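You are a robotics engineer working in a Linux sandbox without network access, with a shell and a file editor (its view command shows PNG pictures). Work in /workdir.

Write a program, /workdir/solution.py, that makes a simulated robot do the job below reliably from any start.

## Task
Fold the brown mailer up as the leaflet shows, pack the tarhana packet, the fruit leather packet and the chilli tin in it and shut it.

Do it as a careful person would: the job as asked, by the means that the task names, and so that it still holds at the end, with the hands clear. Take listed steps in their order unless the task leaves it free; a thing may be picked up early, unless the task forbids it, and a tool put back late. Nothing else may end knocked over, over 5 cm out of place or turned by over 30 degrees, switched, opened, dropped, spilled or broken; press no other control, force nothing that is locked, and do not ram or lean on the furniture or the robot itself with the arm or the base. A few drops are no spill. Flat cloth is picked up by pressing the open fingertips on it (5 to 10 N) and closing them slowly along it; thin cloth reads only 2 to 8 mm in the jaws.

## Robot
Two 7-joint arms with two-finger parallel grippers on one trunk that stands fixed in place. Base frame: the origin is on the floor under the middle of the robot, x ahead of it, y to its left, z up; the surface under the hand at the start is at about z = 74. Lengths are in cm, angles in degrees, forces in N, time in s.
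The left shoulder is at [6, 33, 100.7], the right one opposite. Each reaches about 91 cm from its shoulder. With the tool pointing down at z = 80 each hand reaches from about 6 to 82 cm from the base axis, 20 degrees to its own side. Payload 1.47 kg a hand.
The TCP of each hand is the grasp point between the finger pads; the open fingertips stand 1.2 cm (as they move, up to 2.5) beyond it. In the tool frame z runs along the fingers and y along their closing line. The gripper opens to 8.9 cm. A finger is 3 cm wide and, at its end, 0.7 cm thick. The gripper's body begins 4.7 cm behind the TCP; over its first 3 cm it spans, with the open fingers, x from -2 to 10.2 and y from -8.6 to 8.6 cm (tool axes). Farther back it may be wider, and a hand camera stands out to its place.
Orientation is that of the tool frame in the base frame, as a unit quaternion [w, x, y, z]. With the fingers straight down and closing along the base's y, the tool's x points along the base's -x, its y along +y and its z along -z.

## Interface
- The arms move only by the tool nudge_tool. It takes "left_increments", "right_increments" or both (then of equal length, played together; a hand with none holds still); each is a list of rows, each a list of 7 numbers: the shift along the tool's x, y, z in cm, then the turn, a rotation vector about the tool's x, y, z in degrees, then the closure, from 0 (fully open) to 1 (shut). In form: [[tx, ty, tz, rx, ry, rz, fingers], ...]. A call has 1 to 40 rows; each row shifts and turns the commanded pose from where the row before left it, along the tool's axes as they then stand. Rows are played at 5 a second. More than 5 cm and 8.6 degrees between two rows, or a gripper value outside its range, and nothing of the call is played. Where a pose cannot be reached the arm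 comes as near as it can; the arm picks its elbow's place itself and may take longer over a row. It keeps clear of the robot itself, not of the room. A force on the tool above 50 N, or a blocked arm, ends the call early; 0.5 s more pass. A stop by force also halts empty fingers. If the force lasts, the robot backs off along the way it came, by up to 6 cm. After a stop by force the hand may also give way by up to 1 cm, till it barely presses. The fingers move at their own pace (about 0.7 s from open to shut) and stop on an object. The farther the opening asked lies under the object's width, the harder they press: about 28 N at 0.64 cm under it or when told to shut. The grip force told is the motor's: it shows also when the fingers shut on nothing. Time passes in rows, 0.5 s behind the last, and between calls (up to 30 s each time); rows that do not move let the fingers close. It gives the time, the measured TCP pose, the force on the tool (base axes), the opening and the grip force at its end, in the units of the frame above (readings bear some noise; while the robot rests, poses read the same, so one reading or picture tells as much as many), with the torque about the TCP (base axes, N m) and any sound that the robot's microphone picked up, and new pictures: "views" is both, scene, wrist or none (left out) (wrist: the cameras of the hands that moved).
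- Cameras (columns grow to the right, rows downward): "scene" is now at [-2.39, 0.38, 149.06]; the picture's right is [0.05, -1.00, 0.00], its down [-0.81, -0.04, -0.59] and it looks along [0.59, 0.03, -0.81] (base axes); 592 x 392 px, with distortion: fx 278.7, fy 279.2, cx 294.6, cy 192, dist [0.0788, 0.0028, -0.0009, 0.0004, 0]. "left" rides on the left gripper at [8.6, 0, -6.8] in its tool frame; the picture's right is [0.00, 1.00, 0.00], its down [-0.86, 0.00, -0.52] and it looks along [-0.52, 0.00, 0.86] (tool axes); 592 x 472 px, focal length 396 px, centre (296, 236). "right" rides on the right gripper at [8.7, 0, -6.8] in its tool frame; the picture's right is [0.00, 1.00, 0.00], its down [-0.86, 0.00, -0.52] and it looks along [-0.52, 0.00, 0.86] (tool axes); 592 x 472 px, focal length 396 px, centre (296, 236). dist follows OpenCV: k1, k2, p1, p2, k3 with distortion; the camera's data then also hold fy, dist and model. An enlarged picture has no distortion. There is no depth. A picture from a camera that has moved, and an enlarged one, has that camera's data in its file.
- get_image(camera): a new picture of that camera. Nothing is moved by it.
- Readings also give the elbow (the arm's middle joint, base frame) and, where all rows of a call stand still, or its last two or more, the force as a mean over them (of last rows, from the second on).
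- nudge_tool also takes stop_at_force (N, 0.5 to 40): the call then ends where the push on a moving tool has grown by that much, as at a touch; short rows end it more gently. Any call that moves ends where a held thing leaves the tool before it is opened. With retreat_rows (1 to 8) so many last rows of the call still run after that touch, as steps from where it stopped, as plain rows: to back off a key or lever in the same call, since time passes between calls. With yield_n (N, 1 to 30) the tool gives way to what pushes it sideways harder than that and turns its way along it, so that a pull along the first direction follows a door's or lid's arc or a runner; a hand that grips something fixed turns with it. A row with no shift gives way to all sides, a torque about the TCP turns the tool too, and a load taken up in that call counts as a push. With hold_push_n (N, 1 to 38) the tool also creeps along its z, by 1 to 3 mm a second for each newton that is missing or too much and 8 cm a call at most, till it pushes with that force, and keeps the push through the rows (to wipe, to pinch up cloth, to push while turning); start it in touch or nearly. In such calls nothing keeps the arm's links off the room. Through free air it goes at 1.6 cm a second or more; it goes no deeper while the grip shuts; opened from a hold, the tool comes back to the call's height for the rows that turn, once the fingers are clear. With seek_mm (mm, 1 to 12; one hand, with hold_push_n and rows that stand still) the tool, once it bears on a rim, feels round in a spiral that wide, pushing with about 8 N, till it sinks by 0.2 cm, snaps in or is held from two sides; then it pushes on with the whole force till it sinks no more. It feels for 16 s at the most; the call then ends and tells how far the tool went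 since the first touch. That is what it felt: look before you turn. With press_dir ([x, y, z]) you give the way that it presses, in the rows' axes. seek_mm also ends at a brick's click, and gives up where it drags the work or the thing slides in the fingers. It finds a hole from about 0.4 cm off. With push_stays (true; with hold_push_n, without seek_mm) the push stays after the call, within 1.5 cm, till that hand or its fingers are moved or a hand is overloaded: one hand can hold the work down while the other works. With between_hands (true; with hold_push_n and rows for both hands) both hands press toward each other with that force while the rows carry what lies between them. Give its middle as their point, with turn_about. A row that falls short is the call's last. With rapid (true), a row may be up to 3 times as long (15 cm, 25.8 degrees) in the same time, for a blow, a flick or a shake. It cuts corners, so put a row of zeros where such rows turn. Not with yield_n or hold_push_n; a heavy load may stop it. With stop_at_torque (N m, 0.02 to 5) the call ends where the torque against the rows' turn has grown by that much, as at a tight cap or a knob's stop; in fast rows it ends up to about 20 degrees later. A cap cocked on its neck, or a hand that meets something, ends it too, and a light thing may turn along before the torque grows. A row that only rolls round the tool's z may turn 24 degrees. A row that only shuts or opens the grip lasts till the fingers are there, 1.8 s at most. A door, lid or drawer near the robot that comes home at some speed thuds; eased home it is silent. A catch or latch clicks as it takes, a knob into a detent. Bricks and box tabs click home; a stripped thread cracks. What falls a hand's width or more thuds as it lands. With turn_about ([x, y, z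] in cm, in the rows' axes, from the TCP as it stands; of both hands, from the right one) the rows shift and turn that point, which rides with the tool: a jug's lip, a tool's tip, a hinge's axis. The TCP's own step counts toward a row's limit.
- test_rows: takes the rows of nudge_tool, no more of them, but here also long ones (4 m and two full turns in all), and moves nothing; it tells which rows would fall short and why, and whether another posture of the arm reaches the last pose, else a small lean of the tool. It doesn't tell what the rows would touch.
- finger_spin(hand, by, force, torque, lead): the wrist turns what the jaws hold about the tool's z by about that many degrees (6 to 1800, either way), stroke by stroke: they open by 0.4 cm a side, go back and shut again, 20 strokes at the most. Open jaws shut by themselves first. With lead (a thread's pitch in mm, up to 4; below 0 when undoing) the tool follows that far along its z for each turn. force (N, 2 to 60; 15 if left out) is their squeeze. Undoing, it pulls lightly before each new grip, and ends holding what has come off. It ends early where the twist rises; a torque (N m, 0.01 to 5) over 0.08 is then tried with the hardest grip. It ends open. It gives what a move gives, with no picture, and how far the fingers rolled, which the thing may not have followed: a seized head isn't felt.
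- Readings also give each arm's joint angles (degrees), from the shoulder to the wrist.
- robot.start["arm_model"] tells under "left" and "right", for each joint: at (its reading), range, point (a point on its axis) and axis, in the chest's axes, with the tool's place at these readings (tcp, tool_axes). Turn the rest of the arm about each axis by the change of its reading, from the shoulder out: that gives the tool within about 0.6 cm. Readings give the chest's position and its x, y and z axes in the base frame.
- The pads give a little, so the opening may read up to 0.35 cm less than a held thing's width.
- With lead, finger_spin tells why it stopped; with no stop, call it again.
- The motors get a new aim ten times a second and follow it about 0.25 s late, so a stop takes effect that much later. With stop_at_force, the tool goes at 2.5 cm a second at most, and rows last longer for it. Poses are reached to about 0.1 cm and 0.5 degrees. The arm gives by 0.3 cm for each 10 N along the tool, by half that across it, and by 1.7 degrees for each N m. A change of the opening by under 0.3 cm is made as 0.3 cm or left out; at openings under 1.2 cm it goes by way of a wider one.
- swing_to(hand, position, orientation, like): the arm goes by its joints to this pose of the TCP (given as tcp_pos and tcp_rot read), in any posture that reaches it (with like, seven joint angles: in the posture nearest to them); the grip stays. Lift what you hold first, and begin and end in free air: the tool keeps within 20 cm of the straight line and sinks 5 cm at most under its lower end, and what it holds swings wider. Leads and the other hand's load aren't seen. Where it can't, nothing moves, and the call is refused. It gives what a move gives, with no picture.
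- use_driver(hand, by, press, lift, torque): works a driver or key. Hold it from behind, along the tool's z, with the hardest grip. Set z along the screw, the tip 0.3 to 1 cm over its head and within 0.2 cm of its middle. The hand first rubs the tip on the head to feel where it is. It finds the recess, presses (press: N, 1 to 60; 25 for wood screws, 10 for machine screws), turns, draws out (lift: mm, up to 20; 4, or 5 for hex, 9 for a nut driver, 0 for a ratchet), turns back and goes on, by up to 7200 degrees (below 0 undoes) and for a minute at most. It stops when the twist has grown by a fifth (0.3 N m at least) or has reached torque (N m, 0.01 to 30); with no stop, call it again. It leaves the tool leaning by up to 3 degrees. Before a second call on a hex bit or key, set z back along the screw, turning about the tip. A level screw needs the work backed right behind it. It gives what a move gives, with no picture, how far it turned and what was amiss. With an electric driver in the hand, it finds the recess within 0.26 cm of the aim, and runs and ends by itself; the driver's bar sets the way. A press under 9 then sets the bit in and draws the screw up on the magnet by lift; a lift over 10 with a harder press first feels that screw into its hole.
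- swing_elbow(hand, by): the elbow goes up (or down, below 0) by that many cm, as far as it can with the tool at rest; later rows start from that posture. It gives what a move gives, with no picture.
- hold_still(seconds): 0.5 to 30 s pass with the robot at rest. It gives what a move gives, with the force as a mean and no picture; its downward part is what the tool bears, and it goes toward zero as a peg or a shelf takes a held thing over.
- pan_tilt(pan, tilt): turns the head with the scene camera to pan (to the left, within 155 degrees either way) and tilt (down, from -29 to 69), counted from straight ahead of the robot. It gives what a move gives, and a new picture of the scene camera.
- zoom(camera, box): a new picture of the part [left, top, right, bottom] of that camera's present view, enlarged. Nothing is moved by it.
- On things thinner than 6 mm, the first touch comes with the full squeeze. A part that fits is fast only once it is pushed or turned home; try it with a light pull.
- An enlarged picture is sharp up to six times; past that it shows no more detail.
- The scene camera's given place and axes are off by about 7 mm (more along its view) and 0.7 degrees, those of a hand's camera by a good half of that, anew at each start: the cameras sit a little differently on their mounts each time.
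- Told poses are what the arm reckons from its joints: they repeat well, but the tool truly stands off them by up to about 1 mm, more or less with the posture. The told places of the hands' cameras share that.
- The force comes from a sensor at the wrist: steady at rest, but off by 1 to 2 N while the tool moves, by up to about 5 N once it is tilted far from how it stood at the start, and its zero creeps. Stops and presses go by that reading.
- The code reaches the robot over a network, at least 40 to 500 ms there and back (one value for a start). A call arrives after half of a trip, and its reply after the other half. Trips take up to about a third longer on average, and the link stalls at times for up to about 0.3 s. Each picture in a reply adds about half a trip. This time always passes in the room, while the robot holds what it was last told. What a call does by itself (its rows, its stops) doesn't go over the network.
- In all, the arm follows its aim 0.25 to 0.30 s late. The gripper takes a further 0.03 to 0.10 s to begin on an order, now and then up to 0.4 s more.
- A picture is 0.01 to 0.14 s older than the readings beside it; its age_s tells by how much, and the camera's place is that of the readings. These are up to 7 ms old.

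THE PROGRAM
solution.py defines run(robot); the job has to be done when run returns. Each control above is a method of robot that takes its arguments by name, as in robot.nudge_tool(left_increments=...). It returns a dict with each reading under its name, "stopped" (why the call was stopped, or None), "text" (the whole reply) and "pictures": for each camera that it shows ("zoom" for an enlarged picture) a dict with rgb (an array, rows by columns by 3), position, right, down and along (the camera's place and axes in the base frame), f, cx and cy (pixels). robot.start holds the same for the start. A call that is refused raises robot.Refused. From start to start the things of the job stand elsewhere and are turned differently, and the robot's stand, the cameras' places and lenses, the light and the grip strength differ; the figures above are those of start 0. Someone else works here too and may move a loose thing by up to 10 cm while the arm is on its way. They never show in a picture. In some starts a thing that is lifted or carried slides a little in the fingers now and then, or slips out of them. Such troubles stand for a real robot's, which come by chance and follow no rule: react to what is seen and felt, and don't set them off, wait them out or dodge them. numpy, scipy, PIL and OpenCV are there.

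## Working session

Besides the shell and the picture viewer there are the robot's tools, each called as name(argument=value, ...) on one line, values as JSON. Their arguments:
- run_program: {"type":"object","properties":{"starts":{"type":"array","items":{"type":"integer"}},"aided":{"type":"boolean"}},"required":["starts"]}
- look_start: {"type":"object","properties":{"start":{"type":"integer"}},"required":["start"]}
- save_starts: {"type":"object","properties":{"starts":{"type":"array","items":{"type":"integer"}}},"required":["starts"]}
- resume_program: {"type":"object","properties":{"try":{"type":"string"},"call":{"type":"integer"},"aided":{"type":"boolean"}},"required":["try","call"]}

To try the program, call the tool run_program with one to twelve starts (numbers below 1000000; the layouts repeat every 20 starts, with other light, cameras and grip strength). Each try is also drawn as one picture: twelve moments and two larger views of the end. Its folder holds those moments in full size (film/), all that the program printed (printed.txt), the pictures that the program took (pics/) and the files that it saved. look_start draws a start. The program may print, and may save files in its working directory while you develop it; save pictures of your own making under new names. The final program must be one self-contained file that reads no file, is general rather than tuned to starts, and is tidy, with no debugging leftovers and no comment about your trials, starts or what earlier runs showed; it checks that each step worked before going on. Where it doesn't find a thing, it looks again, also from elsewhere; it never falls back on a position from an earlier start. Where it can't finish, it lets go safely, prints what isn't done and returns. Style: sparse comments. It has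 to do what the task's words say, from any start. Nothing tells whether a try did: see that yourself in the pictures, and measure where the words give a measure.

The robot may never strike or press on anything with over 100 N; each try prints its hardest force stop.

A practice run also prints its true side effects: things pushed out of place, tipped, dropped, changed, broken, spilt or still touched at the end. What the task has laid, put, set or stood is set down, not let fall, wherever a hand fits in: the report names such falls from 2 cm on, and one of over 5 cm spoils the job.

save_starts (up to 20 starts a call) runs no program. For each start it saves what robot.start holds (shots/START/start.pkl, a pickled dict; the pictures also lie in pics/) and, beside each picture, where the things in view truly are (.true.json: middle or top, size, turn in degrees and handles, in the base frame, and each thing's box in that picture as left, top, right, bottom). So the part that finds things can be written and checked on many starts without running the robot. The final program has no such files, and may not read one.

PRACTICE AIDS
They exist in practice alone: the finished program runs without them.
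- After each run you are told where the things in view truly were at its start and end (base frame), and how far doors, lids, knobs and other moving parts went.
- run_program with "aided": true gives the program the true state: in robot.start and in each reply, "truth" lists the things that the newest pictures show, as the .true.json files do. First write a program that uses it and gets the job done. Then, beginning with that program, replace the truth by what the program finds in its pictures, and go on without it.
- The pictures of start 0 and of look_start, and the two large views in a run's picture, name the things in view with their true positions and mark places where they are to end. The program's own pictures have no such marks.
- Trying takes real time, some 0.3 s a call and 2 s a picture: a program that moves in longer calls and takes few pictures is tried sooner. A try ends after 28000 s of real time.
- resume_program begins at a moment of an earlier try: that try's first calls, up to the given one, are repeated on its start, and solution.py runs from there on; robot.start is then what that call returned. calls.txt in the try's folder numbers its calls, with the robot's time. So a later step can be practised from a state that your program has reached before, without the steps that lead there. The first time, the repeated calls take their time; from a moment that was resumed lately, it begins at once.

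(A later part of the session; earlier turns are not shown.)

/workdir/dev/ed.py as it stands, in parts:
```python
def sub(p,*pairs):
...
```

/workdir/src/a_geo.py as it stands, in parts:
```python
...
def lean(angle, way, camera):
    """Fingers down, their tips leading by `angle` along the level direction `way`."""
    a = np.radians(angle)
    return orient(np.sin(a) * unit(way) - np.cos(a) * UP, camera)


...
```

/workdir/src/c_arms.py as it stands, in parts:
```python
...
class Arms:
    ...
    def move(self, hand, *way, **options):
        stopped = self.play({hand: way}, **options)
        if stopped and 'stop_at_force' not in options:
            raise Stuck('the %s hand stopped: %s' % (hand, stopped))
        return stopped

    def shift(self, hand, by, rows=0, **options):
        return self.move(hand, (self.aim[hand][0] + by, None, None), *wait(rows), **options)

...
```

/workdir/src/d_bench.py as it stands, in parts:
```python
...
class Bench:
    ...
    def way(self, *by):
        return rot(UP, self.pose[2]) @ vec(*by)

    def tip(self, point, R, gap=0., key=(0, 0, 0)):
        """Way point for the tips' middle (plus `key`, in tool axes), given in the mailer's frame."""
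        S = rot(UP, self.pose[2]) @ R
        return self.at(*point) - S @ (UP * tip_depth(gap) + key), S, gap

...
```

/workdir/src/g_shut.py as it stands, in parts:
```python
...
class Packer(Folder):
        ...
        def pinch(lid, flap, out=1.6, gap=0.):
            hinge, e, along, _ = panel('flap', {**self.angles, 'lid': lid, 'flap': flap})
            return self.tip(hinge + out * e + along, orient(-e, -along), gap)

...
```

```bash
cd /workdir && cat src/e_open.py src/f_fold.py
```

```text
LEANS = [(pitch, tilt) for pitch in (0, 12, 24, 36, 48) for tilt in (0, 6, -6, 12, -12)]

# A stroke turns the blank about one pressing finger while the other hand pushes an edge. Places are u + iv.
PUSHES = [(18.3 * s + 5.85j * t, -1j * t) for s in (-1, 1) for t in (-1, 1)]
PUSHES += [push for s in (-1, 1) for push in ((20.95 * s, -s), (12.85 * s + 19.2j, -s),
                                              (3.5 * s + 28.45j, -1j), (6 * s - 11.62j, 1j))]
PIVOTS = [u + 1j * v for u in (-6, 0, 6) for v in (-8, -3, 3, 9, 15, 21)] + [-13, 13, -18, 18]
STROKES = np.array([(pivot, edge - 1.55 * way, way) for pivot in PIVOTS for edge, way in PUSHES
                    if abs(edge - pivot) > 14 and abs(((edge - pivot) / way).imag) > 11])
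LEVERS = ((STROKES[:, 0] - STROKES[:, 1]) / STROKES[:, 2]).imag
CORNERS = np.array([complex(*p) for p in whole([(3, -11.6), (8, -11.6), (13, -11), (14.8, -9), (21, -5.7), (21, 0), (21, 5.7),
                                                (14.8, 10), (13, 17), (13, 21.5), (7.5, 27.7), (2.5, 28.5)])])


class Layout(Bench):
    """Clears the items to the sides and lays the blank square, its front wall over the table's edge."""

    def parking(self, item, slack=0.):
        """Cells of the map where the item is out of the way and within easy reach."""
        s = -np.sign(self.items[item][1])
        x, y = MAP[..., 0], MAP[..., 1]
        good = (self.room > 7 - slack) & (x > self.edge + 8 - slack) & (-s * y > 38 - slack)
        good &= np.hypot(x - 6, y + 33 * s) < 64
        if not self.angles['front']:
            good &= np.linalg.norm(MAP - self.at(0, 5.5, 0), axis=2) > 32 - slack
        for other, state in self.items.items():
            if other is not item:
                good &= np.hypot(x - state[0], y - state[1]) > 13 - slack
        return good

    def park(self, item):
        arms = self.arms
        for _ in range(4):
            hand = self.pick(item, .7, LEANS)
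            if hand is None:
                raise Stuck('cannot reach the ' + item.name)
            state, (p, R) = self.items[item], arms.aim[hand]
            cost = np.hypot(MAP[..., 0] - self.edge - 12, abs(MAP[..., 1]) - 41)
            cost += 100 * sum(~self.parking(item, slack) for slack in (0, 2, 4))
            here, there = vec(*state[:2], TABLE), MAP[np.unravel_index(cost.argmin(), cost.shape)]
            turn = bearing(there - shoulder(hand)) - bearing(here - shoulder(hand))
            goal = there + rot(UP, turn) @ (p - here)
            lift = 4.5 * UP
            self.items[item] = vec(*there[:2], state[2] + turn)
            if not arms.play({hand: [(p + lift, None, None), (goal + lift, rot(UP, turn) @ R, None),
                                     (goal + 2 * UP, None, None)]}):
                kept = self.set_down(hand, item, goal, 2.4)
            else:
                kept = False
            arms.move(hand, (arms.aim[hand][0] - 9 * arms.aim[hand][1][:, 2], None, None), *grip(WIDE, 1))
            if kept:
                return
            self.seek(item)
        raise Stuck('cannot move the %s aside' % item.name)

    def clear_table(self):
        self.locate()
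        for item in sorted(ITEMS, key=lambda item: -abs(self.items[item][1])):
            self.seek(item)
            if not self.parking(item, 2)[cell(self.items[item])]:
                self.park(item)

    def pullable(self, poses, margin=0):
        x, y, askew = poses[..., 0], abs(poses[..., 1]), abs(wrap(poses[..., 2] + 90))
        return ((askew < 8 - 2 * margin) & (x > self.edge + 7 + .3 * askew + margin) & (y < 14 - margin)
                & (np.hypot(x + 3, y + 15) < 70 - margin))

    def strokes_from(self, pose, room, least):
        """The poses that one stroke can lead to, each with its row of STROKES and its angle."""
        def world(points):
            return complex(*pose[:2]) + np.exp(1j * np.radians(pose[2])) * points

        def clearance(points):
            return room[cell(np.stack([points.real, points.imag], -1))]

        pivot, finger = world(STROKES[:, :1]), world(STROKES[:, 1:2])
        angles = np.sign(LEVERS)[:, None] * np.arange(0, 110, 3)
        spin = np.exp(1j * np.radians(angles))
        at, middle, centre = (pivot + spin * (p - pivot) for p in (finger, world(5.5j), world(0)))
        s = np.sign((pivot - finger).imag)
        good = (pivot.real > self.edge + 3) & (abs(pivot - 6 - 33j * s) < 77) & (middle.real > self.edge + 8)
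        good &= (at.real > self.edge + 4) & (abs(at - 6 + 33j * s) < 68) & ((pivot - at).imag * s > 6)
        good = np.logical_and.accumulate(good & (clearance(at) > 5), 1)
        rows, columns = np.nonzero(good)
        good[good] = clearance(pivot[rows] + spin[rows, columns, None] * (world(CORNERS) - pivot[rows])).min(1) > least
        good = np.logical_and.accumulate(good, 1) & (abs(angles) > 5)
        poses = np.c_[centre[good].real, centre[good].imag, wrap(pose[2] + angles[good])]
        return poses, np.nonzero(good)[0], angles[good]

    def plan_stroke(self):
        """First of the fewest strokes that bring the blank where it can be drawn to the edge (a beam search)."""
        room = self.room.copy()
        for state in self.items.values():
            room = np.minimum(room, np.linalg.norm(MAP[..., :2] - state[:2], axis=2) - 5)
        least = min(1.5, min(room[cell(self.at(c.real, c.imag, 0))] for c in CORNERS) - .6)
        beam = [(self.pose, None, 0)]
        for _ in range(6):
            found = []
            for pose, first, effort in beam:
                poses, rows, angles = self.strokes_from(pose, room, least)
                firsts = np.c_[rows, angles] if first is None else np.tile(first, (len(rows), 1))
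                found.append(np.c_[poses, firsts, effort + 100 / abs(LEVERS[rows])])
            found = np.vstack(found)
            if not len(found):
                return None
            middle = found[:, 0] + 1j * found[:, 1] + 5.5j * np.exp(1j * np.radians(found[:, 2]))
            done = self.pullable(found, 2)
            cost = abs(wrap(found[:, 2] + 90)) + 1.5 * abs(middle - self.edge - 18) + found[:, 5] - 1000 * done
            found = found[np.argsort(cost)]
            if done.any():
                pivot, finger, normal = STROKES[int(found[0, 3])]
                return (self.at(pivot.real, pivot.imag, 0), self.at(finger.real, finger.imag, 0),
                        self.way(normal.real, normal.imag, 0), found[0, 4])
            kept = np.sort(np.unique(np.rint(found[:, :3] / (3, 3, 12)), axis=0, return_index=True)[1])[:120]
            beam = [(row[:3], row[3:5], row[5]) for row in found[kept]]

    def stroke(self, pivot, finger, normal, angle):
        hand = 'right' if finger[1] < pivot[1] else 'left'
        arms, holder, s, angle = self.arms, OTHER[hand], SIDE[hand], 1.04 * angle + np.sign(angle)
        slant = unit(unit(pivot - shoulder(holder)) - .6 * s * Y)
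        press = lean(30, slant, slant)
        pin = pivot - press @ vec(-1.35, 0, tip_depth(0)), press, 0.
        halfway = rot(UP, angle / 2)
        R = lean(0, X, normal * np.sign(halfway @ normal @ vec(1, -.5 * s, 0)))
        start = finger - 1.2 * normal + UP * tip_depth(0)
        self.ready(holder, (pin[0] + 5 * UP, press, 0.))
        self.ready(hand, (start + 5 * UP, R, 0.))
        self.confirm()
        arms.touch(hand, (start, R, 0.))
        self.hold(holder, (pin[0] + CARD * UP, press, 0.), .3)
        end = finger + UP * (tip_depth(0) + .02)
        arms.move(hand, *[(pivot + rot(UP, a) @ (end - pivot), rot(UP, a) @ R, 0.)
                          for a in np.linspace(0, angle, int(abs(angle) / 4) + 2)], step=1.2)
        arms.shift(hand, .5 * UP - rot(UP, angle) @ normal)
        arms.play({h: [(arms.aim[h][0] + 8 * UP, None, None)] for h in SIDE})
        self.pose = np.r_[(pivot + rot(UP, angle) @ (self.at(0, 0, 0) - pivot))[:2], wrap(self.pose[2] + angle)]
        self.retire(hand, holder)

    def pull(self):
        """Draws the blank to the table's edge by the back edges of its two side flaps."""
        arms, R = self.arms, lean(0, Y, Y)
        for hand, s in SIDE.items():
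            self.ready(hand, self.tip((18.3 * s, 8.8, 5), R))
        self.confirm()
        for hand, s in SIDE.items():
            arms.touch(hand, self.tip((18.3 * s, 8.8, 0), R))
        start, goal, ways = self.pose, vec(self.edge + 7.3, self.pose[1], -90), {hand: [] for hand in SIDE}
        for f in np.linspace(0, 1, 12):
            self.pose = start + f * (goal - start)
            for hand, s in SIDE.items():
                ways[hand].append(self.tip((18.3 * s, 7.35, .02), R))
        arms.play(ways, step=.8)
        arms.play({hand: [self.tip((18.3 * s, 8, w), R) for w in (.5, 10)] for hand, s in SIDE.items()})
        self.retire(*SIDE)

    def square_up(self):
        for _ in range(10):
            self.locate()
            x, y, yaw = self.pose - (self.edge, 0, -90)
            if 5.5 < x < 8.5 and abs(wrap(yaw)) < 4 and abs(y) < 15:
                return
            if self.pullable(self.pose):
                self.pull()
                continue
            stroke = self.plan_stroke()
            if stroke is None:
                break
            self.stroke(*stroke)
        raise Stuck('cannot lay the blank square at the edge of the table')


class Folder(Layout):
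    """Folds the walls. A crease springs back by about two fifths, so each is bent well past square."""

    def pinch_front(self, hand, angle=89, along=6., slant=.18):
        """Takes the front wall as a handle, at `angle`, and draws the mailer to the middle; gives the grip's pose."""
        s = SIDE[hand]
        hinge, out, _, _ = panel('front', {'front': angle})
        p, R = hinge + 3 * out + along * s * X, orient(-out - slant * s * X, s * X)
        early = panel('front', {'front': self.angles['front']})[1] - out
        self.ready(hand, self.tip(p + 6 * out + 5 * early, R, 4))
        self.confirm()
        self.arms.move(hand, self.tip(p + .5 * out + 4 * early, R, 4), step=2)
        self.arms.move(hand, self.tip(p, R), *wait(4))
        self.check_pinch(hand)
        self.pose = vec(np.clip(self.edge + 8.5, 44, max(56, self.edge + 7.5)), 0, -90)
        self.arms.move(hand, self.tip(p + .1 * UP, R), self.tip(p, R), step=1.5, turn=2)
        return p, R

    def check_pinch(self, hand):
        if self.arms.opening(hand) < .15:
            raise Stuck('the card is not between the fingers')

    def unpinch(self, hand, p, R):
        self.arms.move(hand, self.tip(p + .6 * UP, R, 3), *wait(3), self.tip(p + vec(0, -.5, 7), R, 3))

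    def raise_front(self):
        """Ramps the overhanging front wall up on the side of a finger."""
        self.locate({'front': 0}, {'front': 81})
        if self.angles['front']:
            return
        self.square_up()
        hand = 'right' if self.pose[1] > 0 else 'left'
        holder, s, arms = OTHER[hand], SIDE[hand], self.arms
        press, R = lean(40, s * X, -s * X), lean(35, Y, Y)

        def under(angle):
            return bear('front', {'front': angle}, R, 4.2, 3.5 * s, key=(1.55, 0, 0))

        start = under(0) - .9 * R[:, 0]
        self.ready(holder, self.tip((-8 * s, 6, 14), press, WIDE))
        self.ready(hand, self.tip(start - 10 * R[:, 2], R))
        self.confirm()
        self.hold(holder, self.tip((0, 6.5, 1.1), press, WIDE), 1.1)
        arms.move(hand, self.tip(start, R), step=1)
        arms.move(hand, *[self.tip(under(a), R) for a in range(-5, 146, 5)], step=.6)
        arms.rest(8)
        arms.move(hand, *[self.tip(under(a), R) for a in range(140, 59, -10)], self.tip((6 * s, -12, 10), R), step=2)
        arms.move(holder, self.tip((-2 * s, 6.5, 4), press, WIDE))
        self.retire(hand, holder)
        self.locate({'front': 81}, {'front': 0})
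        if not self.angles['front']:
            raise Stuck('the front wall still lies flat')

    def raise_back(self):
        """Lifts the blank by its front wall to get a finger under a wing, and swings the lid up by it."""
        arms, gap = self.arms, 5.
        low, flat, press = lean(48, -X, Y), lean(75, -X, Y), lean(35, X, -X)
        finger = np.sign(low[0, 1])
        key = vec(0, finger * gap / 2, 0)

        def under(angle):
            R = rot(X, min(.75 * (angle - 12), 72)) @ flat
            return self.tip(bear('right wing', {'back': angle}, R, 2.1, .9, gap, key, finger=finger), R, gap)

        self.measure_back()
        start = self.angles['back']
        if start < 55:
            p, R = self.pinch_front('left', 82, 4.2, 0)
            if start < 20:
                self.ready('right', self.tip((22, 18.5, 6), low, gap, key))
                arms.move('left', self.tip(p + max(0, 8.5 - .8 * start) * UP, R), step=2)
                arms.move('right', self.tip((16, 18.5, .6), low, gap, key), self.tip((11, 18.5, .6), low, gap, key),
                          self.tip((10.3, 18.3, 3), flat, gap, key), step=1.5)
                self.check_pinch('left')
                arms.move('left', self.tip(p, R), step=2)
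            else:
                q, S, _ = under(start - 7)
                self.ready('right', (q + self.way(9, 0, 2), S, gap))
                arms.move('right', (q + self.way(4, 0, 0), S, gap), (q, S, gap), step=1.5)
            self.unpinch('left', p, R)
            arms.move('left', self.tip((-2, -.5, 9), press), self.tip((-2, -.5, 3), press))
            arms.move('left', self.tip((-2, -.5, .1), press), step=.4)
            arms.move('right', *map(under, np.arange(max(20, start), 101, 5)), *wait(4),
                      *map(under, range(95, 54, -5)), step=1.2)
            arms.move('left', self.tip((-4, -.5, 8), press), self.tip((-13.5, -1.5, 8), press))
            self.hold('left', self.tip((-13.5, -1.5, 1.1), press), 1.1)
            arms.move('right', *map(under, range(55, 136, 5)), *wait(10), *map(under, range(130, 64, -5)), step=1.2)
            arms.shift('right', self.way(7, 0, 0))
            arms.move('left', self.tip((-14, -1.5, 4), press))
            self.retire(*SIDE)
            self.angles['back'] = 72
            self.measure_back()
        if self.angles['back'] < 55:
            raise Stuck('the back wall did not come up')

    def measure_back(self):
        self.locate({}, *({'back': angle} for angle in range(0, 106, 5)), free=['back'])

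    def set_back(self):
        """The side walls roll over the ears only if the back wall rests at least square."""
        self.measure_back()
        for top in (164, 166, 169, 172):
            if self.angles['back'] < 91:
                self.overbend_back(top)
        if self.angles['back'] < 87:
            raise Stuck('the back wall does not stay up')

    def overbend_back(self, top):
        """Tips the lid forward from behind, then bears on the back wall itself."""
        arms, press, key = self.arms, lean(35, X, -X), vec(-1.4, 0, 0)

        def behind(angle, out, along=-2.5, clear=0):
            R = lean(np.interp(angle, [70, 110], [20, 0]), Y, Y)
            hinge, e, _, normal = panel('back', {'back': angle})
            points = (finger_points(0) - key) @ R.T
            depth = (points[out + points @ e < 22.2] @ normal).max() + CARD / 2 + clear
            return self.tip(hinge + out * e + along * X - depth * normal, R, 0, key)

        first = self.angles['back'] - 6
        p, R, _ = behind(first, 20.3, 2, 1)
        self.ready('right', (p + self.way(16, 0, 1), R, 0))
        self.ready('left', self.tip((-15, -1.5, 8), press))
        self.confirm()
        self.hold('left', self.tip((-13.5, -1.5, 1.1), press), 1.1)
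        arms.move('right', (p, R, 0), *[behind(a, 20.3, 2) for a in np.linspace(first, 125, 11)],
                  behind(125, 12), behind(128, 4.6), *[behind(a, 4.6) for a in (132, 136, 140)], step=1.8)
        arms.move('right', *[behind(a, 4.6) for a in np.linspace(140, top, 12)], step=.3)
        arms.rest(10)
        arms.move('right', *[behind(a, 4.6) for a in np.linspace(top, 128, 9)], behind(125, 12),
                  *[behind(a, 20.3, 2) for a in range(125, 74, -5)], step=2)
        arms.shift('right', 6 * UP)
        arms.move('left', self.tip((-14, -1.5, 4), press))
        self.retire(*SIDE)
        self.angles.update({'back': 94, 'left back ear': -35, 'right back ear': -35})
        self.measure_back()

    def fold_ears(self, hand, top=152):
        arms, s, holder = self.arms, SIDE[hand], OTHER[hand]
        front, back, R = hand + ' front ear', hand + ' back ear', lean(55, -s * X, -Y)
        self.locate(free=['back'])
        held = self.pinch_front(holder)
        ears = [(ear, f) for ear, f in ((front, 1), (back, -1)) if self.angles[ear] < 70]
        for ear, f in ears:
            def outside(angle, clear=0.):
                out = np.interp(angle, [60, 100, 125, 150], [4.3, 3.2, 3.2, 4])
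                key = (1.3 * f * np.clip((90 - angle) / 20, -1, 1), 0, 0)
                return bear(ear, {**self.angles, 'front': 89, ear: angle}, R, out, .8 * f, key=key, clear=clear)

            first = self.angles[ear] - 5
            start = outside(first, 1.)
            if ear == ears[0][0]:
                self.ready(hand, self.tip(start + vec(7 * s, 0, 5), R))
            arms.move(hand, self.tip(start + vec(5 * s, 0, 2), R), self.tip(start, R), step=2.5)
            arms.move(hand, *[self.tip(outside(a), R) for a in (*np.arange(first, top, 10), top)], *wait(2), step=1)
            arms.rest(4)
            arms.move(hand, *[self.tip(outside(a), R) for a in np.arange(top, 69, -10)], step=1.5)
            arms.shift(hand, self.way(7 * s, 0, 2))
        self.unpinch(holder, *held)
        self.retire(hand, holder)
        self.locate(*({front: a, back: b} for a in (88, 0) for b in (88, -35, 0)), side=hand)
        if min(self.angles[front], self.angles[back]) < 70:
            raise Stuck('an ear on the %s still stands out' % hand)

    def side_angles(self, hand, outer, top, inner):
        return {hand + ' outer': outer, hand + ' top': top, hand + ' inner': inner}

    def crease_side(self, hand, p, held):
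        """Lifts the box a little to get a finger under the side flap, stands that up and starts its roll."""
        arms, s, gap, along = self.arms, SIDE[hand], 4.5, -2.3
        R = lean(45, -s * X, -Y)
        finger = np.sign(s * R[0, 1])
        key = vec(0, finger * gap / 2, 0)

        def under(*angles):
            return self.tip(bear(hand + ' inner', self.side_angles(hand, *angles), R, 3.8, along, gap, key,
                                 finger=finger), R, gap)

        self.ready(hand, self.tip((25 * s, along, 8), R, gap, key))
        arms.move(OTHER[hand], self.tip(p + 3.5 * UP, held), step=2)
        arms.move(hand, *[self.tip((u * s, along, .5), R, gap, key) for u in (24, 19.3)], step=1.5)
        self.check_pinch(OTHER[hand])
        arms.move(OTHER[hand], self.tip(p, held), step=1.5)
        arms.move(hand, *[under(a, 0, 0) for a in range(15, 91, 5)], *wait(4),
                  *[under(90, .6 * a, .4 * a) for a in range(10, 111, 10)], *wait(5), step=1)
        arms.move(hand, *[under(90, .6 * a, .4 * a) for a in range(100, 49, -10)],
                  *[under(a, 30, 15) for a in range(85, 39, -5)], step=1.5)
        arms.shift(hand, self.way(4 * s, 0, 4))
        self.angles.update(self.side_angles(hand, 49, 46, 2))

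    def roll_in(self, hand, along):
        """Straddles the wall and squeezes its inner half down against it."""
        arms, s, inner = self.arms, SIDE[hand], hand + ' inner'

        def axes(slant):
            return rot(UP, -.8 * s * slant) @ lean(slant, -s * X, -Y)

        finger = -np.sign(s * axes(12)[0, 1])

        def over(*angles):
            R = axes(12)
            return bear(inner, self.side_angles(hand, *angles), R, 3.9, along, 6.2, (0, finger * 3.1, 0), finger=finger)

        def astride(total):
            top = min(total - 10, 98)
            hinge, out, side, normal = panel(inner, self.side_angles(hand, 90, top, total - top))
            p = hinge + np.interp(total, [105, 150], [3.9, 4.9]) * out - CARD / 2 * normal + along * side
            slant = np.interp(total, [100, 140], [12, 0])
            gap = (9.47 + np.interp(total, [95, 120], [1, .1]) - s * p[0]) / np.cos(np.radians(slant))
            return self.tip(p, axes(slant), gap, (0, finger * gap / 2, 0))

        now = vec(*(self.angles[name] for name in self.side_angles(hand, 0, 0, 0)))
        start, R = over(*(now - (12, 0, 0))), axes(12)
        self.ready(hand, self.tip(start + vec(s, 0, 7), R, 6.2))
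        arms.move(hand, self.tip(start, R, 6.2), step=2)
        path = [*np.linspace(now - (5, 0, 0), (89, *now[1:]), 8), *np.linspace((89, *now[1:]), (89, 52, 45), 6)]
        arms.move(hand, *[self.tip(over(*a), R, 6.2) for a in path], *wait(2), step=1)
        arms.move(hand, *map(astride, (100, 110, 120, 130, 140, 150, 157)), *wait(2), step=.4)
        R = axes(0)
        arms.move(hand, *[self.tip((s * (9.47 - max(gap, 1) / 2), along, 1), R, gap)
                          for gap in (2.2, 2.2, 1.7, 1.7, 1.3, 1.3, .95, .95, .6)], *wait(3), step=.4)
        arms.move(hand, self.tip((8.98 * s, along, 1.5), R, 3), *wait(3), self.tip((8.98 * s, along, 8), R, 3))

    def seat(self, hand, along):
        """Presses on the rolled wall, so that its tabs click into the slots."""
        u, R = 8.98 * SIDE[hand], lean(0, Y, -Y)
        self.arms.move(hand, self.tip((u, along, 8), R), *wait(2), self.tip((u, along, 6.4), R))
        self.arms.move(hand, self.tip((u, along, 4.5), R), step=.2, stop_at_force=18)
        self.arms.move(hand, self.tip((u, along, 9), R))

    def fold_side(self, hand):
        stages = [self.side_angles(hand, *angles) for angles in ((90, 90, 90), (40, 52, 46), (49, 46, 2), (0, 0, 0))]
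        self.locate({}, *stages)
        held, clicks = self.pinch_front(OTHER[hand]), self.arms.clicks
        if self.angles[hand + ' outer'] < 20:
            self.crease_side(hand, *held)
        if self.angles[hand + ' outer'] < 80:
            self.roll_in(hand, (-.8, 1.5, -2)[self.failures % 3])
        else:
            self.ready(hand, self.tip((8.98 * SIDE[hand], 0, 9), lean(0, Y, -Y)))
        for along in (-1.5, 3, -3.2):
            if self.arms.clicks - clicks < 2:
                self.seat(hand, along)
        self.unpinch(OTHER[hand], *held)
        self.retire(*SIDE)
        self.locate(*stages)
        if self.angles[hand + ' outer'] < 80 or (self.arms.clicks == clicks and not self.failures):
            raise Stuck('the tabs of the %s wall did not click in' % hand)
```

```bash
cd /workdir && cat src/g_shut.py dev/shim.py build.py dev/sim.py dev/off.py dev/ed.py
```

```text
# item, fingertips' height, where it is set down (u, v), where it is pushed to (u)
PACKING = ((LEATHER, .6, (-2, .3), -5.45), (TIN, 1.3, (2, -2.7), 4.8), (TARHANA, 2., (-.65, .8), None))
# lid's angle, flap's angle and the hand's pitch, as the flap is squeezed in behind the front wall
TUCK = ((50, 30, -15), (50, 45, -9), (50, 55, -4), (50, 65, 2), (51, 75, 8), (52, 85, 13), (53, 95, 17), (54, 104, 20),
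        (56, 109, 20), (60, 110, 20), (64, 109, 20), (67, 108, 20), (70, 106, 20), (73, 104, 20))


class Packer(Folder):
    def hold_wall(self, hand, v, depth):
        s = SIDE[hand]
        self.hold(hand, self.tip((8.95 * s, v, 6.2), lean(70, -s * X, -Y)), depth)

    def ready_wall(self, hand, v):
        s = SIDE[hand]
        self.ready(hand, self.tip((11 * s, v, 9), lean(70, -s * X, -Y)))

    def find_packed(self, item):
        """Place (u, v) and turn of the item if it is seen in the mailer."""
        view, body = self.close_up(np.array([self.at(u, v, w) for u in (-10, 10) for v, w in ((-7, 0), (7, 6))])), Packed(item)
        local = (MAP - self.at(0, 0, 0)) @ rot(UP, self.pose[2])
        within = (abs(local[..., 0]) < 8) & (abs(local[..., 1]) < 5)
        state = search(view, body, self.pose + (0, 0, 90), [0] if item.round else range(-90, 90, 5), within)
        if body.evidence(view)[view.cover(body.faces(state)) > 0].mean() > .2:
            return vec(*local[cell(state)][:2], wrap(state[2] - self.pose[2] - 90, 180))

    def pack(self, item, tips, spot, goal):
        arms, R, (u, v) = self.arms, lean(0, Y, -Y), spot
        self.locate()
        self.seek(item)
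        hand = self.pick(item, tips)
        if hand is None:
            self.park(item)
            return self.pack(item, tips, spot, goal)
        s, gap = SIDE[hand], arms.gap[hand]
        arms.shift(hand, 3 * UP)
        arms.travel(hand, *self.tip((20 * s, v, tips + 4), R, gap))
        if self.moved():
            self.locate()
        arms.move(hand, *[self.tip((a, v, tips + 7.2), R, gap) for a in (17 * s, u)])
        if not self.holds(hand):
            raise Stuck('the %s slipped out of the fingers' % item.name)
        arms.move(hand, self.tip((u, v, tips + 1.5), R, gap))
        self.set_down(hand, item, self.tip((u, v, tips + CARD), R, gap)[0], .4)
        arms.move(hand, self.tip((u, v, 8), R, item.width + .4), step=1.5)
        if goal:
            d, w = np.sign(goal), item.height - .4
            behind = u - d * (item.width / 2 + 1.4)
            self.ready_wall(OTHER[hand], -1)
            arms.move(hand, self.tip((behind, v, 6), R), *wait(3), self.tip((behind, v, w), R))
            self.hold_wall(OTHER[hand], -1, .5)
            end = goal - d * (item.width / 2 + .8)
            arms.move(hand, self.tip((end, v, w), R), step=.6)
            arms.shift(OTHER[hand], 3 * UP)
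            arms.move(hand, self.tip((end - .5 * d, v, w), R), self.tip((end - .5 * d, v, 8), R))
        arms.move(hand, self.tip((u, -1, 11), R), self.tip((20 * s, -2, 16), R), step=4)
        self.retire(*SIDE)
        self.locate()
        if self.find_packed(item) is None:
            raise Stuck('the %s is not in the mailer' % item.name)
        del self.items[item]

    def fold_wing(self, hand, top=157):
        """Bends a wing of the standing lid in, while the other hand pinches the lid's top."""
        arms, s, holder, wing = self.arms, SIDE[hand], OTHER[hand], hand + ' wing'
        self.locate(free=['lid'])
        hinge, out, along, _ = panel('flap', self.angles)
        p = hinge - out - 2.5 * s * along
        held = rot(X, bearing(out[[2, 1]]) * -1) @ lean(25, s * X, s * X)
        self.ready(holder, self.tip(p - 10 * held[:, 2], held, 4))
        self.confirm()
        arms.move(holder, self.tip(p - .6 * held[:, 2], held, 4), step=2)
        arms.move(holder, self.tip(p, held), *wait(4))
        self.check_pinch(holder)
        R = lean(60, -s * X, Y)

        def outside(angle, clear=0.):
            key = (-1.3 * np.clip((90 - angle) / 20, -1, 1), 0, 0)
            return bear(wing, {**self.angles, wing: angle}, R, 3.7, .5, key=key, clear=clear)

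        first = self.angles[wing]
        start = outside(first, 1.)
        self.ready(hand, self.tip(start + vec(7 * s, 0, 3), R))
        arms.move(hand, self.tip(start + vec(4 * s, 0, 1), R), self.tip(start, R), step=2.5)
        arms.move(hand, *[self.tip(outside(a), R) for a in (*np.arange(first, top, 10), top)], *wait(2), step=1)
        arms.rest(4)
        arms.move(hand, *[self.tip(outside(a), R) for a in np.arange(top, 69, -10)], step=1.5)
        arms.shift(hand, self.way(8 * s, 0, 2))
        arms.move(holder, self.tip(p - .4 * held[:, 2], held, 3), *wait(3), self.tip(p - 10 * held[:, 2], held, 3))
        self.retire(*SIDE)
        self.locate(*({wing: angle} for angle in (90, 70, 55, 30, 0)))
        if self.angles[wing] < 80:
            raise Stuck('the %s still stands out' % wing)

    def crease_flap(self):
        """Turns the flap down in a pinch. It is left springy, for its spring keeps the lid shut."""
        arms = self.arms
        self.locate({'flap': 0}, {'flap': 58}, free=['lid'])
        if self.angles['flap']:
            return

        def pinch(lid, flap, out=1.6, gap=0.):
            hinge, e, along, _ = panel('flap', {**self.angles, 'lid': lid, 'flap': flap})
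            return self.tip(hinge + out * e + along, orient(-e, -along), gap)

        lid = self.angles['lid']
        self.ready('right', pinch(lid, 0, 9, 4))
        self.ready_wall('left', 3)
        self.confirm()
        self.hold_wall('left', 3, .7)
        arms.move('right', pinch(lid, 0, 2.1, 4), step=2)
        arms.move('right', pinch(lid, 0), *wait(4))
        self.check_pinch('right')
        arms.move('right', *[pinch(lid + (-44 - lid) * f, 110 * f) for f in np.linspace(0, 1, 23)], step=1.5)
        arms.rest(3.5)
        arms.move('right', *[pinch(k - 44, 110 - .68 * k) for k in range(4, 66, 5)], *wait(5), pinch(14, 66),
                  pinch(10, 66, 2.2, 4), *wait(3), pinch(10, 66, 7, 4))
        arms.shift('left', self.way(-4, 0, 3))
        self.retire(*SIDE)
        self.locate({'flap': 58}, {'flap': 0}, free=['lid'])
        if not self.angles['flap']:
            raise Stuck('the flap still stands straight')

    def measure_lid(self):
        states = [(90, 90), (82, 98), (74, 100)] + [(lid, 58) for lid in range(-5, 66, 5)]
        self.locate({}, *({'lid': lid, 'flap': flap} for lid, flap in states), side='right')

    def close_lid(self):
        """Straddles lid and flap, squeezes the flap in behind the front wall and presses the lid home."""
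        arms = self.arms

        def axes(pitch):
            R = rot(X, pitch) @ lean(0, Y, -X)
            return R, R[:, 1] * np.sign(R[1, 1])

        def on_lid(lid, out, gap, pitch=0):
            (hinge, e, _, normal), (R, back) = panel('lid', {**self.angles, 'lid': lid}), axes(pitch)
            return self.tip(hinge + out * e - CARD / 2 * normal - back * gap / 2 + X, R, gap)

        def astride(lid, flap, pitch):
            angles = {**self.angles, 'lid': lid, 'flap': flap}
            (hinge, _, _, normal), (R, back) = panel('lid', angles), axes(pitch)
            fold, e, _, inside = panel('flap', angles)
            p = fold + 3.8 * e - CARD / 2 * inside
            gap = ((p - hinge) @ normal + CARD / 2) / -(back @ normal)
            return self.tip(p + back * gap / 2 + X, R, gap)

        if self.failures:
            self.measure_lid()
        lid = self.angles['lid']
        if lid > 85:
            return
        tilt = [on_lid(a, 9 + .026 * a, 8.8, -.3 * a) for a in np.linspace(min(lid - 4, 45), 50, 11)]
        p, R, gap = tilt[0]
        self.ready('right', (p + self.way(0, 1, 10), R, gap))
        self.ready_wall('left', 3)
        self.confirm()
        self.hold_wall('left', 3, .7)
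        if lid < 70:
            arms.move('right', (p + self.way(0, 1, 0), R, gap))
            arms.move('right', *tilt, *wait(2), step=1)
            arms.move('right', *[astride(*a) for a in TUCK[:-1]], *wait(2), step=.5)
            if arms.force('right')[2] > 12:
                raise Stuck('the flap has caught on the front wall')
            arms.move('right', astride(*TUCK[-1]), *wait(2), on_lid(76, 7.5, 8, 12), step=.5)
        arms.move('right', on_lid(max(80, lid - 8), 8.5, 8, 5), on_lid(84, 9, 8), on_lid(87, 9, 8), step=.7)
        arms.move('right', on_lid(96, 9, 8), step=.2, stop_at_force=12)
        arms.rest(8)
        arms.shift('right', 10 * UP)
        arms.shift('left', self.way(-4, 0, 3))
        self.retire(*SIDE)
        self.angles.update(lid=90, flap=90)
        self.measure_lid()
        if self.angles['lid'] < 85:
            raise Stuck('the lid has come open again')

    def steps(self):
        return [
            ('look over the table', self.survey),
            ('make room', self.clear_table),
            ('fold up the front wall', self.raise_front),
            ('fold up the back wall', self.raise_back),
            ('set the back wall square', self.set_back),
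            *(('fold in the %s ears' % hand, partial(self.fold_ears, hand)) for hand in ('left', 'right')),
            *(('roll in the %s wall' % hand, partial(self.fold_side, hand)) for hand in ('right', 'left')),
            *(('pack the ' + entry[0].name, partial(self.pack, *entry)) for entry in PACKING),
            *(('fold the %s wing' % hand, partial(self.fold_wing, hand)) for hand in ('right', 'left')),
            ('fold the flap', self.crease_flap),
            ('shut the lid', self.close_lid),
        ]

    def attempt(self, step, tries=4):
        """Runs a step; after a failure it lets go and starts that step afresh. Tells whether it worked."""
        for self.failures in range(tries):
            try:
                step()
                return True
            except (Stuck, self.robot.Refused) as trouble:
                print('Trouble:', trouble)
            try:
                self.let_go()
            except (Stuck, self.robot.Refused) as trouble:
                print('Trouble while letting go:', trouble)
        return False


def run(robot):
    job = Packer(robot)
    steps = job.steps()
    for done, (_, step) in enumerate(steps):
        if not job.attempt(step):
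            print('Not done:', ', '.join(words for words, _ in steps[done:]))
            return
    print('The mailer is folded, packed and shut.')


import pickle, traceback, builtins
np.set_printoptions(precision=1, suppress=True, linewidth=200)
NAMES = {'front wall': 'front', 'back wall': 'back', 'lid': 'lid', 'tuck flap': 'flap'}
for h_ in SIDE:
    NAMES.update({h_ + ' front ear': h_ + ' front ear', h_ + ' back ear': h_ + ' back ear', h_ + ' outer wall': h_ + ' outer',
                  h_ + ' wall top': h_ + ' top', h_ + ' inner wall': h_ + ' inner', h_ + ' lid wing': h_ + ' wing'})
def short(n): return {'front': 'F', 'back': 'B', 'lid': 'lid', 'flap': 'flap'}.get(n) or ''.join(w[0] for w in n.split())
class Spy:
    def __init__(s, robot):
        s.r, s.start, s.n, s.T, s.fresh, s.pics, s.job, s.log = robot, robot.start, 0, {}, [], [], None, open('log.txt', 'w')
        s.clock, s.Refused, s.stage, s.quiet = 0, robot.Refused, 'start', False
    def say(s, *a, loud=False):
        t = '[%d %.0fs] ' % (s.n, s.clock) + ' '.join(map(str, a)); builtins.print(t, file=s.log, flush=True)
        if loud: builtins.print(t[:170])
    def __getattr__(s, name):
        def call(**kw):
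            s.n += 1
            try: r = getattr(s.r, name)(**kw)
            except Exception as e: s.say('REFUSED', name, str(e)[:300]); raise
            s.clock = r.get('clock', s.clock)
            if r.get('truth') and r.get('pictures'):
                s.fresh = [t['name'] for t in r['truth']]; s.T.update({t['name']: t for t in r['truth']})
            fn = '/'.join([f.name for f in traceback.extract_stack()[-9:-1] if f.name not in ('move', 'play', 'shift', 'run', 'w', '<module>', 'attempt', 'spied', 'main')][-3:])
            for k, p in r.get('pictures', {}).items():
                q = dict(p); q['rgb'] = cv2.imencode('.jpg', p['rgb'][..., ::-1], [1, 97, cv2.IMWRITE_JPEG_SAMPLING_FACTOR, cv2.IMWRITE_JPEG_SAMPLING_FACTOR_444])[1].tobytes()
                s.pics.append(dict(n=s.n, cam=k, pic=q, truth=r.get('truth'), pose=s.job.pose, angles=dict(s.job.angles), mounts=dict(s.job.mounts), stage=s.stage, fn=fn, edge=s.job.edge))
            if r.get('heard'): s.say('heard', r['heard'], fn)
            if r.get('stopped') and 'as much as was asked' not in r['stopped']: s.say('STOP', fn, r['stopped'][:110])
            for l in r.get('text', '').split('\n'):
                if l and l.split(':')[0] not in r and not l.startswith(('truth', 'pic', 'stopped')): s.say('LINE', fn, l[:200])
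            if name == 'nudge_tool':
                for h in SIDE:
                    if h + '_increments' in kw:
                        e = vec(*r[h + '_tcp_pos']) - s.job.arms.aim[h][0]; F = vec(*r[h + '_ft_force']); j = r[h + '_joint angles']
                        odd = not r['stopped'] and np.linalg.norm(e) > .5 + np.linalg.norm(F) / 18
                        s.say('   ', fn, h[0], 'e', e, 'F', F, 'o', r[h + '_opening'], r[h + '_gripper_force'], np.round(j).astype(int), 'OFF' if odd else '')
            return r
        return call
    def truth(s, all=False):
        m = s.T.get('brown mailer'); j = s.job
        if j.pose is None: return 'no pose'
        o = 'pose %s (B%.0f lid%.0f)' % (j.pose, j.angles['back'], j.angles['lid'])
        if not m: return o + ' ' + ' '.join('%s=%.0f' % (short(k), a) for k, a in j.angles.items() if a and k not in ('back', 'lid'))
        o += ' err %s' % wrap(j.pose - vec(*m['centre'][:2], m['yaw']))
        for n, k in NAMES.items():
            t = s.T.get('brown mailer ' + n)
            if t and 'brown mailer ' + n in s.fresh and (abs(t['now'] - j.angles[k]) > 2.5 or k in ('back', 'lid') and t['now'] > 5): o += ' %s=%.0f/%.0f' % (short(k), t['now'], j.angles[k])
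        return o
    def local(s, item):
        t, m = s.T.get(item.name), s.T.get('brown mailer')
        if t and m: return np.r_[(vec(*t['centre']) - vec(*m['centre'][:2], TABLE)) @ rot(UP, m['yaw']), wrap(t['yaw'] - m['yaw'] - 90, 180), t.get('tilt', 0)]
def watch(name):
    f = getattr(Packer, name)
    def w(self, *a, **k):
        r = f(self, *a, **k); spy = self.robot
        if name == 'locate': spy.say('locate', spy.truth())
        elif name == 'moved': spy.say('moved', r, spy.truth())
        elif name == 'pick':
            t = spy.T.get(a[0].name); spy.say('pick', a[0].name, r, self.items[a[0]], t and (t['centre'], t['yaw']))
        elif name == 'seek':
            t = spy.T.get(a[0].name); spy.say('seek', a[0].name, self.items[a[0]], t and (t['centre'], t['yaw']))
        elif name == 'find_packed': spy.say('packed', a[0].name, r, spy.local(a[0]))
        else: spy.say(name, [getattr(x, 'name', x) for x in a if not isinstance(x, np.ndarray)], r)
        return r
    setattr(Packer, name, w)
for n_ in ('locate', 'moved', 'pick', 'stroke', 'pull', 'seek', 'calibrate', 'find_packed'): watch(n_)
PEEKS = globals().get('PEEKS', {})
_play = Arms.play
def play(self, ways, *a, **k):
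    r = _play(self, ways, *a, **k); spy = self.robot
    names = [f.name for f in traceback.extract_stack()[-4:-1] if f.name not in ('move', 'shift')]
    if PEEK and names[-1] in PEEK and spy.T:
        hand = list(ways)[0]; T = {}
        for c in [hand if c == 'h' else c for c in PEEK[names[-1]].split()]:
            spy.get_image(camera=c); T.update({n: spy.T[n] for n in spy.fresh})
        o = ' '.join('%s=%.0f' % (short(k), T['brown mailer ' + n]['now']) for n, k in NAMES.items() if 'brown mailer ' + n in T and (k in ('back', 'lid', 'flap') or 'wing' in k))
        p, R = self.pose(hand)
        if names[-1] in ('pack', 'park'): o = ' '.join('%s %s t%s' % (i.name[:5], (vec(*T[i.name]['centre']) - p) @ R, T[i.name].get('tilt')) for i in ITEMS if i.name in T and np.linalg.norm(vec(*T[i.name]['centre']) - p) < 7)
        spy.say('peek', names[-1], hand[0], o, 'M', spy.T['brown mailer']['centre'], spy.T['brown mailer']['yaw'])
    return r
Arms.play = play
_attempt, _run = Packer.attempt, run
def attempt(self, step, tries=4):
    spy = self.robot; spy.job = self; spy.stage = stage = getattr(step, '__name__', None) or step.func.__name__ + ' ' + str(getattr(step.args[0], 'name', step.args[0]))
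    def spied():
        try: step()
        except Exception as e:
            spy.say('FAILED', stage, repr(e)[:90], '/'.join('%s:%d' % (f.name, f.lineno) for f in traceback.extract_tb(e.__traceback__)[2:] if f.name not in ('w', 'play')), loud=True); raise
    ok = _attempt(self, spied, tries); spy.say('==', stage, ok, spy.truth())
    return ok and not (LAST and stage.startswith(LAST))
Packer.attempt = attempt
def print(*a): pass
def run(robot):
    spy = Spy(robot)
    try: _run(spy)
    finally: pickle.dump(spy.pics, open('pics.pkl', 'wb')); spy.say('END', spy.stage, loud=True)
"""build.py [dev [LAST]] ; env PEEK="fn:cams,fn:cams" (cams: scene h left right). No args -> final solution.py"""
import sys,glob,py_compile,os
src=''.join(open(f).read() for f in sorted(glob.glob('/workdir/src/[a-g]_*.py')))
if len(sys.argv)>1:
    peek=dict(p.split(':') for p in os.environ.get('PEEK','').split(',') if p)
    src+='\nLAST,PEEK=%r,%r\n'%((sys.argv[2:]+[None])[0],peek)+open('/workdir/dev/shim.py').read()
open('/workdir/solution.py','w').write(src); py_compile.compile('/workdir/solution.py',doraise=True)
"""offline kinematic check: python3 dev/sim.py x y first last"""
import traceback
exec(open('/workdir/dev/off.py').read())
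class Fake:
    def __init__(s):
        s.start=pickle.load(open('/workdir/shots/17/start.pkl','rb')); s.a=Arms.__new__(Arms); s.a.robot=s
        s.q={h:vec(*s.start[h+'_joint angles']) for h in SIDE}; s.cmd={h:s.a.chain(h,s.q[h])[:2] for h in SIDE}; s.gap={h:8.9 for h in SIDE}; s.st={}; s.stage=''
    def ik(s,h,p,R):
        lo,hi=np.array(s.start['arm_model'][h]['range'],float).T; q=s.q[h]
        for _ in range(25):
            t,S,pts,ax=s.a.chain(h,q); e=np.r_[(p-t)/20,cv2.Rodrigues(R@S.T)[0].ravel()]
            if abs(e).max()<1e-3: break
            J=np.vstack([np.cross(ax,t-pts).T/20,ax.T]); d=J.T@np.linalg.solve(J@J.T+3e-4*np.eye(6),e)
            q=np.clip(q+np.degrees(d)*min(1,.3/(abs(d).max()+1e-9)),lo+1,hi-1)
        s.q[h]=q; return abs(e).max()*20
    def reply(s,stopped=None):
        r=dict(stopped=stopped,heard='click')
        for h in SIDE:
            p,R=s.cmd[h]; x,y,z,w=Rotation.from_matrix(R).as_quat()
            r.update({h+'_tcp_pos':p,h+'_tcp_rot':[w,x,y,z],h+'_opening':max(.3,s.gap[h]),h+'_gripper_force':10,h+'_ft_force':[0,0,0],h+'_torque':[0,0,0],h+'_joint angles':s.q[h]})
        return r
    def nudge_tool(s,**k):
        fr=[f for f in traceback.extract_stack() if f.name not in('move','play','shift','<module>','nudge_tool','touch','hold','hold_wall','ready_wall')]
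        names=[f.name for f in fr]; fn=names[-1]
        if fn in('ready','retire'): fn=[n for n in names if n not in('ready','retire')][-1]+'.'+fn
        for h in SIDE:
            for row in k.get(h+'_increments',[]):
                p,R=s.cmd[h]; s.cmd[h]=p+R@row[:3],R@cv2.Rodrigues(np.radians(row[3:6]))[0]; s.gap[h]=8.9*(1-row[6]); q0=s.q[h]
                e=s.ik(h,*s.cmd[h]); s.st.setdefault((s.stage,fn,h),[]).append(np.r_[s.q[h],e,abs(s.q[h]-q0)[4:].max()])
        return s.reply('force' if 'stop_at_force' in k else None)
    def swing_to(s,hand,position,orientation,like=None):
        w,x,y,z=orientation; s.cmd[hand]=vec(*position),Rotation.from_quat([x,y,z,w]).as_matrix()
        if like is not None: s.q[hand]=vec(*like)
        s.ik(hand,*s.cmd[hand]); return s.reply()
    def hold_still(s,seconds): return s.reply()
def sim(x,y,first,last,verbose=False):
    f=Fake(); j=Packer(f); j.pose=vec(x,y,-90); j.edge=x-7.3; j.room=np.full(MAP.shape[:2],50.)
    def locate(*o,free=(),side=None):
        if side: j.side_view(side)
        if o: j.angles.update(o[0])
    j.locate=locate; j.moved=lambda:False; j.view=lambda c:None; j.stand_aside()
    for words,st in j.steps()[int(first):int(last)+1]:
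        if 'pack' in words: continue
        f.stage=words
        try: st()
        except Stuck as e: print(words,'STUCK',e)
    print('x',x,'y',y)
    for k,v in f.st.items():
        v=np.array(v); bad=v[:,7].max()>.3 or abs(v[:,6]).max()>160 or abs(v[:,4]).max()>160 or v[:,8].max()>22 or v[:,3].max()>172
        if bad or verbose: print('  %-11s %-24s %s J4 %3.0f J5 %4.0f..%4.0f J6 %4.0f..%4.0f J7 %4.0f..%4.0f err %.1f jump %.0f'%(k[0],k[1],k[2][0],v[:,3].max(),v[:,4].min(),v[:,4].max(),v[:,5].min(),v[:,5].max(),v[:,6].min(),v[:,6].max(),v[:,7].max(),v[:,8].max()))
if __name__=='__main__':
    for x in sys.argv[1].split(','):
        for y in sys.argv[2].split(','): sim(float(x),float(y),sys.argv[3],sys.argv[4],len(sys.argv)>5)
import glob,pickle,sys,numpy as np,cv2
exec(''.join(open(f).read() for f in sorted(glob.glob('/workdir/src/[a-g]_*.py'))))
np.set_printoptions(precision=2,suppress=True,linewidth=200)
def pics(run):
    P=pickle.load(open(glob.glob('/workdir/runs/'+run+'*')[0]+'/pics.pkl','rb'))
    for p in P:
        if isinstance(p['pic']['rgb'],bytes): p['pic']['rgb']=cv2.imdecode(np.frombuffer(p['pic']['rgb'],np.uint8),1)[...,::-1].copy()
    return P
def mkview(p,mounts=None): return View(p['pic'],'scene' if p['cam']=='zoom' else p['cam'],mounts or {k:v.copy() for k,v in p['mounts'].items()})
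def tru(p,name):
    for t in p['truth'] or []:
        if t['name']==name: return t
def draw(view,body,state,reach=.6,k=2):
    im=cv2.resize(view.data['rgb'],None,fx=k,fy=k,interpolation=cv2.INTER_CUBIC)[...,::-1].copy()
    for f in body.faces(state): cv2.polylines(im,[((view.pixel(f)+.5)*k*16-8).astype(np.int32)],True,(255,0,0),1,cv2.LINE_AA,4)
    for q in find_edges(view,body,state,reach)[1]: cv2.circle(im,tuple(int(c) for c in (q+.5)*k),2,(0,255,0),-1)
    return im
def sheet(ims,cols=2,path='/workdir/v/a.png',scale=1):
    h=max(i.shape[0] for i in ims);w=max(i.shape[1] for i in ims);rows=-(-len(ims)//cols)
    o=np.zeros((h*rows,w*cols,3),np.uint8)
    for k,i in enumerate(ims): o[k//cols*h:k//cols*h+i.shape[0],k%cols*w:k%cols*w+i.shape[1]]=i
    cv2.imwrite(path,cv2.resize(o,None,fx=scale,fy=scale,interpolation=cv2.INTER_AREA))
def sub(p,*pairs):
    p='/workdir/'+p; s=open(p).read()
    for a,b in pairs:
        if isinstance(a,tuple):
            i=s.index(a[0]); j=s.index(a[1],i) if a[1] else len(s); s=s[:i]+b+s[j:]
        else:
            assert a in s,(p,a); s=s.replace(a,b)
    open(p,'w').write(s)
```

```bash
cd /workdir && python3 - <<'E'
exec(open('dev/ed.py').read())
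sub('src/g_shut.py',("""pinch(10, 66, 7, 4))
        arms.shift('left', self.way(-4, 0, 3))""","""pinch(10, 66, 7, 4))
        arms.move('right', self.tip((14, -4, 23), lean(30, Y, -X), 4), step=4)
        arms.shift('left', self.way(-4, 0, 3))"""))
E
python3 dev/sim.py 44,56 0 12 15; PEEK="close_lid:scene h,pack:h,fold_ears:scene" python3 build.py dev; python3 dev/lay.py 2>/dev/null | head -30
```

```text
fold the right wing STUCK the left hand cannot reach the work
fold the left wing STUCK the right hand cannot reach the work
fold the flap STUCK the right hand cannot reach the work
x 44.0 y 0.0
  shut the lid close_lid                r J4 113 J5  -19..  -0 J6   33.. 104 J7  -62.. -41 err 2.6 jump 15
fold the right wing STUCK the left hand cannot reach the work
fold the left wing STUCK the right hand cannot reach the work
fold the flap STUCK the right hand cannot reach the work
shut the lid STUCK the right hand cannot reach the work
x 56.0 y 0.0
 0 xe 32.0 y  -64  66 M ( 53,  5,-136) T ( 58, 33,-119) L ( 47, 35,  70) C ( 54,-32,  66) leaf       -        [] J3 -23.0 3.5 z 100 102 100.66 [2.8, 53.8]
 1 xe 34.0 y  -75  54 M ( 56,  5, 165) T ( 40, 23, -77) L ( 74, 23,  92) C ( 51,-44, -65) leaf       -        [] J3 -51.5 -6.0 z 102 99 100.7 [-7.2, 53.3]
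 2 xe 38.0 y  -73  54 M ( 56, -6, -62) T ( 50, 19,-145) L ( 62, 21,-110) C ( 56,-40, 143) leaf       -        [] J3 -13.2 -48.6 z 102 106 100.7 [-4.6, 53.1]
 3 xe 32.5 y  -62  55 M ( 44, 10, -91) T ( 72, 21, -19) L ( 65, 41,  21) C ( 41,-19, 109) leaf       -        [] J3 67.5 5.4 z 99 100 100.68 [7.1, 53.0]
 4 xe 36.5 y  -69  60 M ( 57,  5, 171) T ( 52, 37, -52) L ( 80, 20,  71) C ( 67,-29,-154) leaf       -        [] J3 -66.8 -10.6 z 100 105 100.7 [8.4, 49.2]
 5 xe 36.5 y  -59  72 M ( 55, 12, 161) T ( 66, 29,-170) L ( 53, 33, 127) C ( 55,-36,-146) leaf       -        [] J3 53.1 22.5 z 100 108 100.71 [-4.8, 53.3]
 6 xe 35.5 y  -58  69 M ( 50,  2,-106) T ( 50, 43,   4) L ( 60, 35,-165) C ( 54,-29, -11) leaf       -        [] J3 -24.3 3.6 z 98 98 100.71 [2.1, 55.0]
 7 xe 35.5 y  -52 100 M ( 66,  9,  30) T ( 45, 45,  83) L ( 75, 36,  79) C ( 53,-14,-124) leaf       -        [] J3 62.9 13.3 z 105 98 100.71 [12.7, 48.5]
 8 xe 36.0 y  -71  56 M ( 55,  6, 138) T ( 51, 37, 120) L ( 68, 26, -11) C ( 52,-30,-174) leaf       -        [] J3 -46.0 22.1 z 106 107 100.71 [-1.2, 52.8]
 9 xe 30.5 y  -73  56 M ( 46, -6, -75) T ( 51, 24,  28) L ( 74, 17, 143) C ( 64,-34,  50) leaf       -        [] J3 -19.7 -46.2 z 104 103 100.7 [0.3, 52.6]
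10 xe 36.5 y  -71  60 M ( 69, -7, 120) T ( 48, 32, -71) L ( 71, 35, 178) C ( 60,-33,  -8) leaf       -        [] J3 -14.0 -48.1 z 107 104 100.68 [2.2, 50.5]
11 xe 47.5 y  -56  74 M ( 67, 10,  65) T ( 63, 38,-151) L ( 84, 41, 130) C ( 77,-17, 127) leaf       -        [] J3 -45.3 5.3 z 107 103 100.69 [11.3, 46.0]
12 xe 36.5 y  -68  58 M ( 56,-13,-153) T ( 70, 14,-177) L ( 53, 24, -66) C ( 50,-46,-147) leaf       -        [] J3 2.2 -56.9 z 101 104 100.71 [-10.1, 52.3]
13 xe 30.0 y  -61  64 M ( 43,  0, -96) T ( 67, 31, 168) L ( 69, 19, 148) C ( 49,-33,-129) leaf       -        [] J3 -14.2 85.5 z 108 99 100.69 [-4.5, 54.7]
14 xe 37.5 y  -63  65 M ( 60,  1, 161) T ( 55, 25, 122) L ( 69, 33, -47) C ( 60,-38,  49) leaf       -        [] J3 -59.2 -48.4 z 99 106 100.71 [13.0, 43.4]
15 xe 36.5 y  -70  61 M ( 70,  8, 113) T ( 71, 32, 161) L ( 52, 22,  52) C ( 61,-34,-119) leaf       -        [] J3 -66.1 -25.7 z 101 108 100.7 [-2.0, 50.0]
16 xe 42.0 y  -62  66 M ( 63,-12,  59) T ( 51, 18,  99) L ( 69, 23, 139) C ( 64,-38, -82) leaf       -        [] J3 -14.4 -71.9 z 104 97 100.69 [-4.7, 51.1]
17 xe 31.5 y  -65  64 M ( 48, -0, -83) T ( 73, 29,  54) L ( 57, 27, -46) C ( 44,-41,-164) leaf       -        [] J3 -14.2 -48.6 z 106 104 100.7 [-3.0, 51.1]
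18 xe 35.5 y  -74  56 M ( 52,-13,-105) T ( 63, 31, -21) L ( 69,  8,  23) C ( 65,-39, 152) leaf       -        [] J3 -14.1 -45.8 z 103 103 100.71 [-4.5, 45.1]
19 xe 36.0 y  -68  62 M ( 53,  0,  34) T ( 60, 32,-116) L ( 78, 26, -45) C ( 57,-26, -65) leaf       -        [] J3 -15.3 -51.6 z 101 100 100.7 [3.0, 50.4]
```

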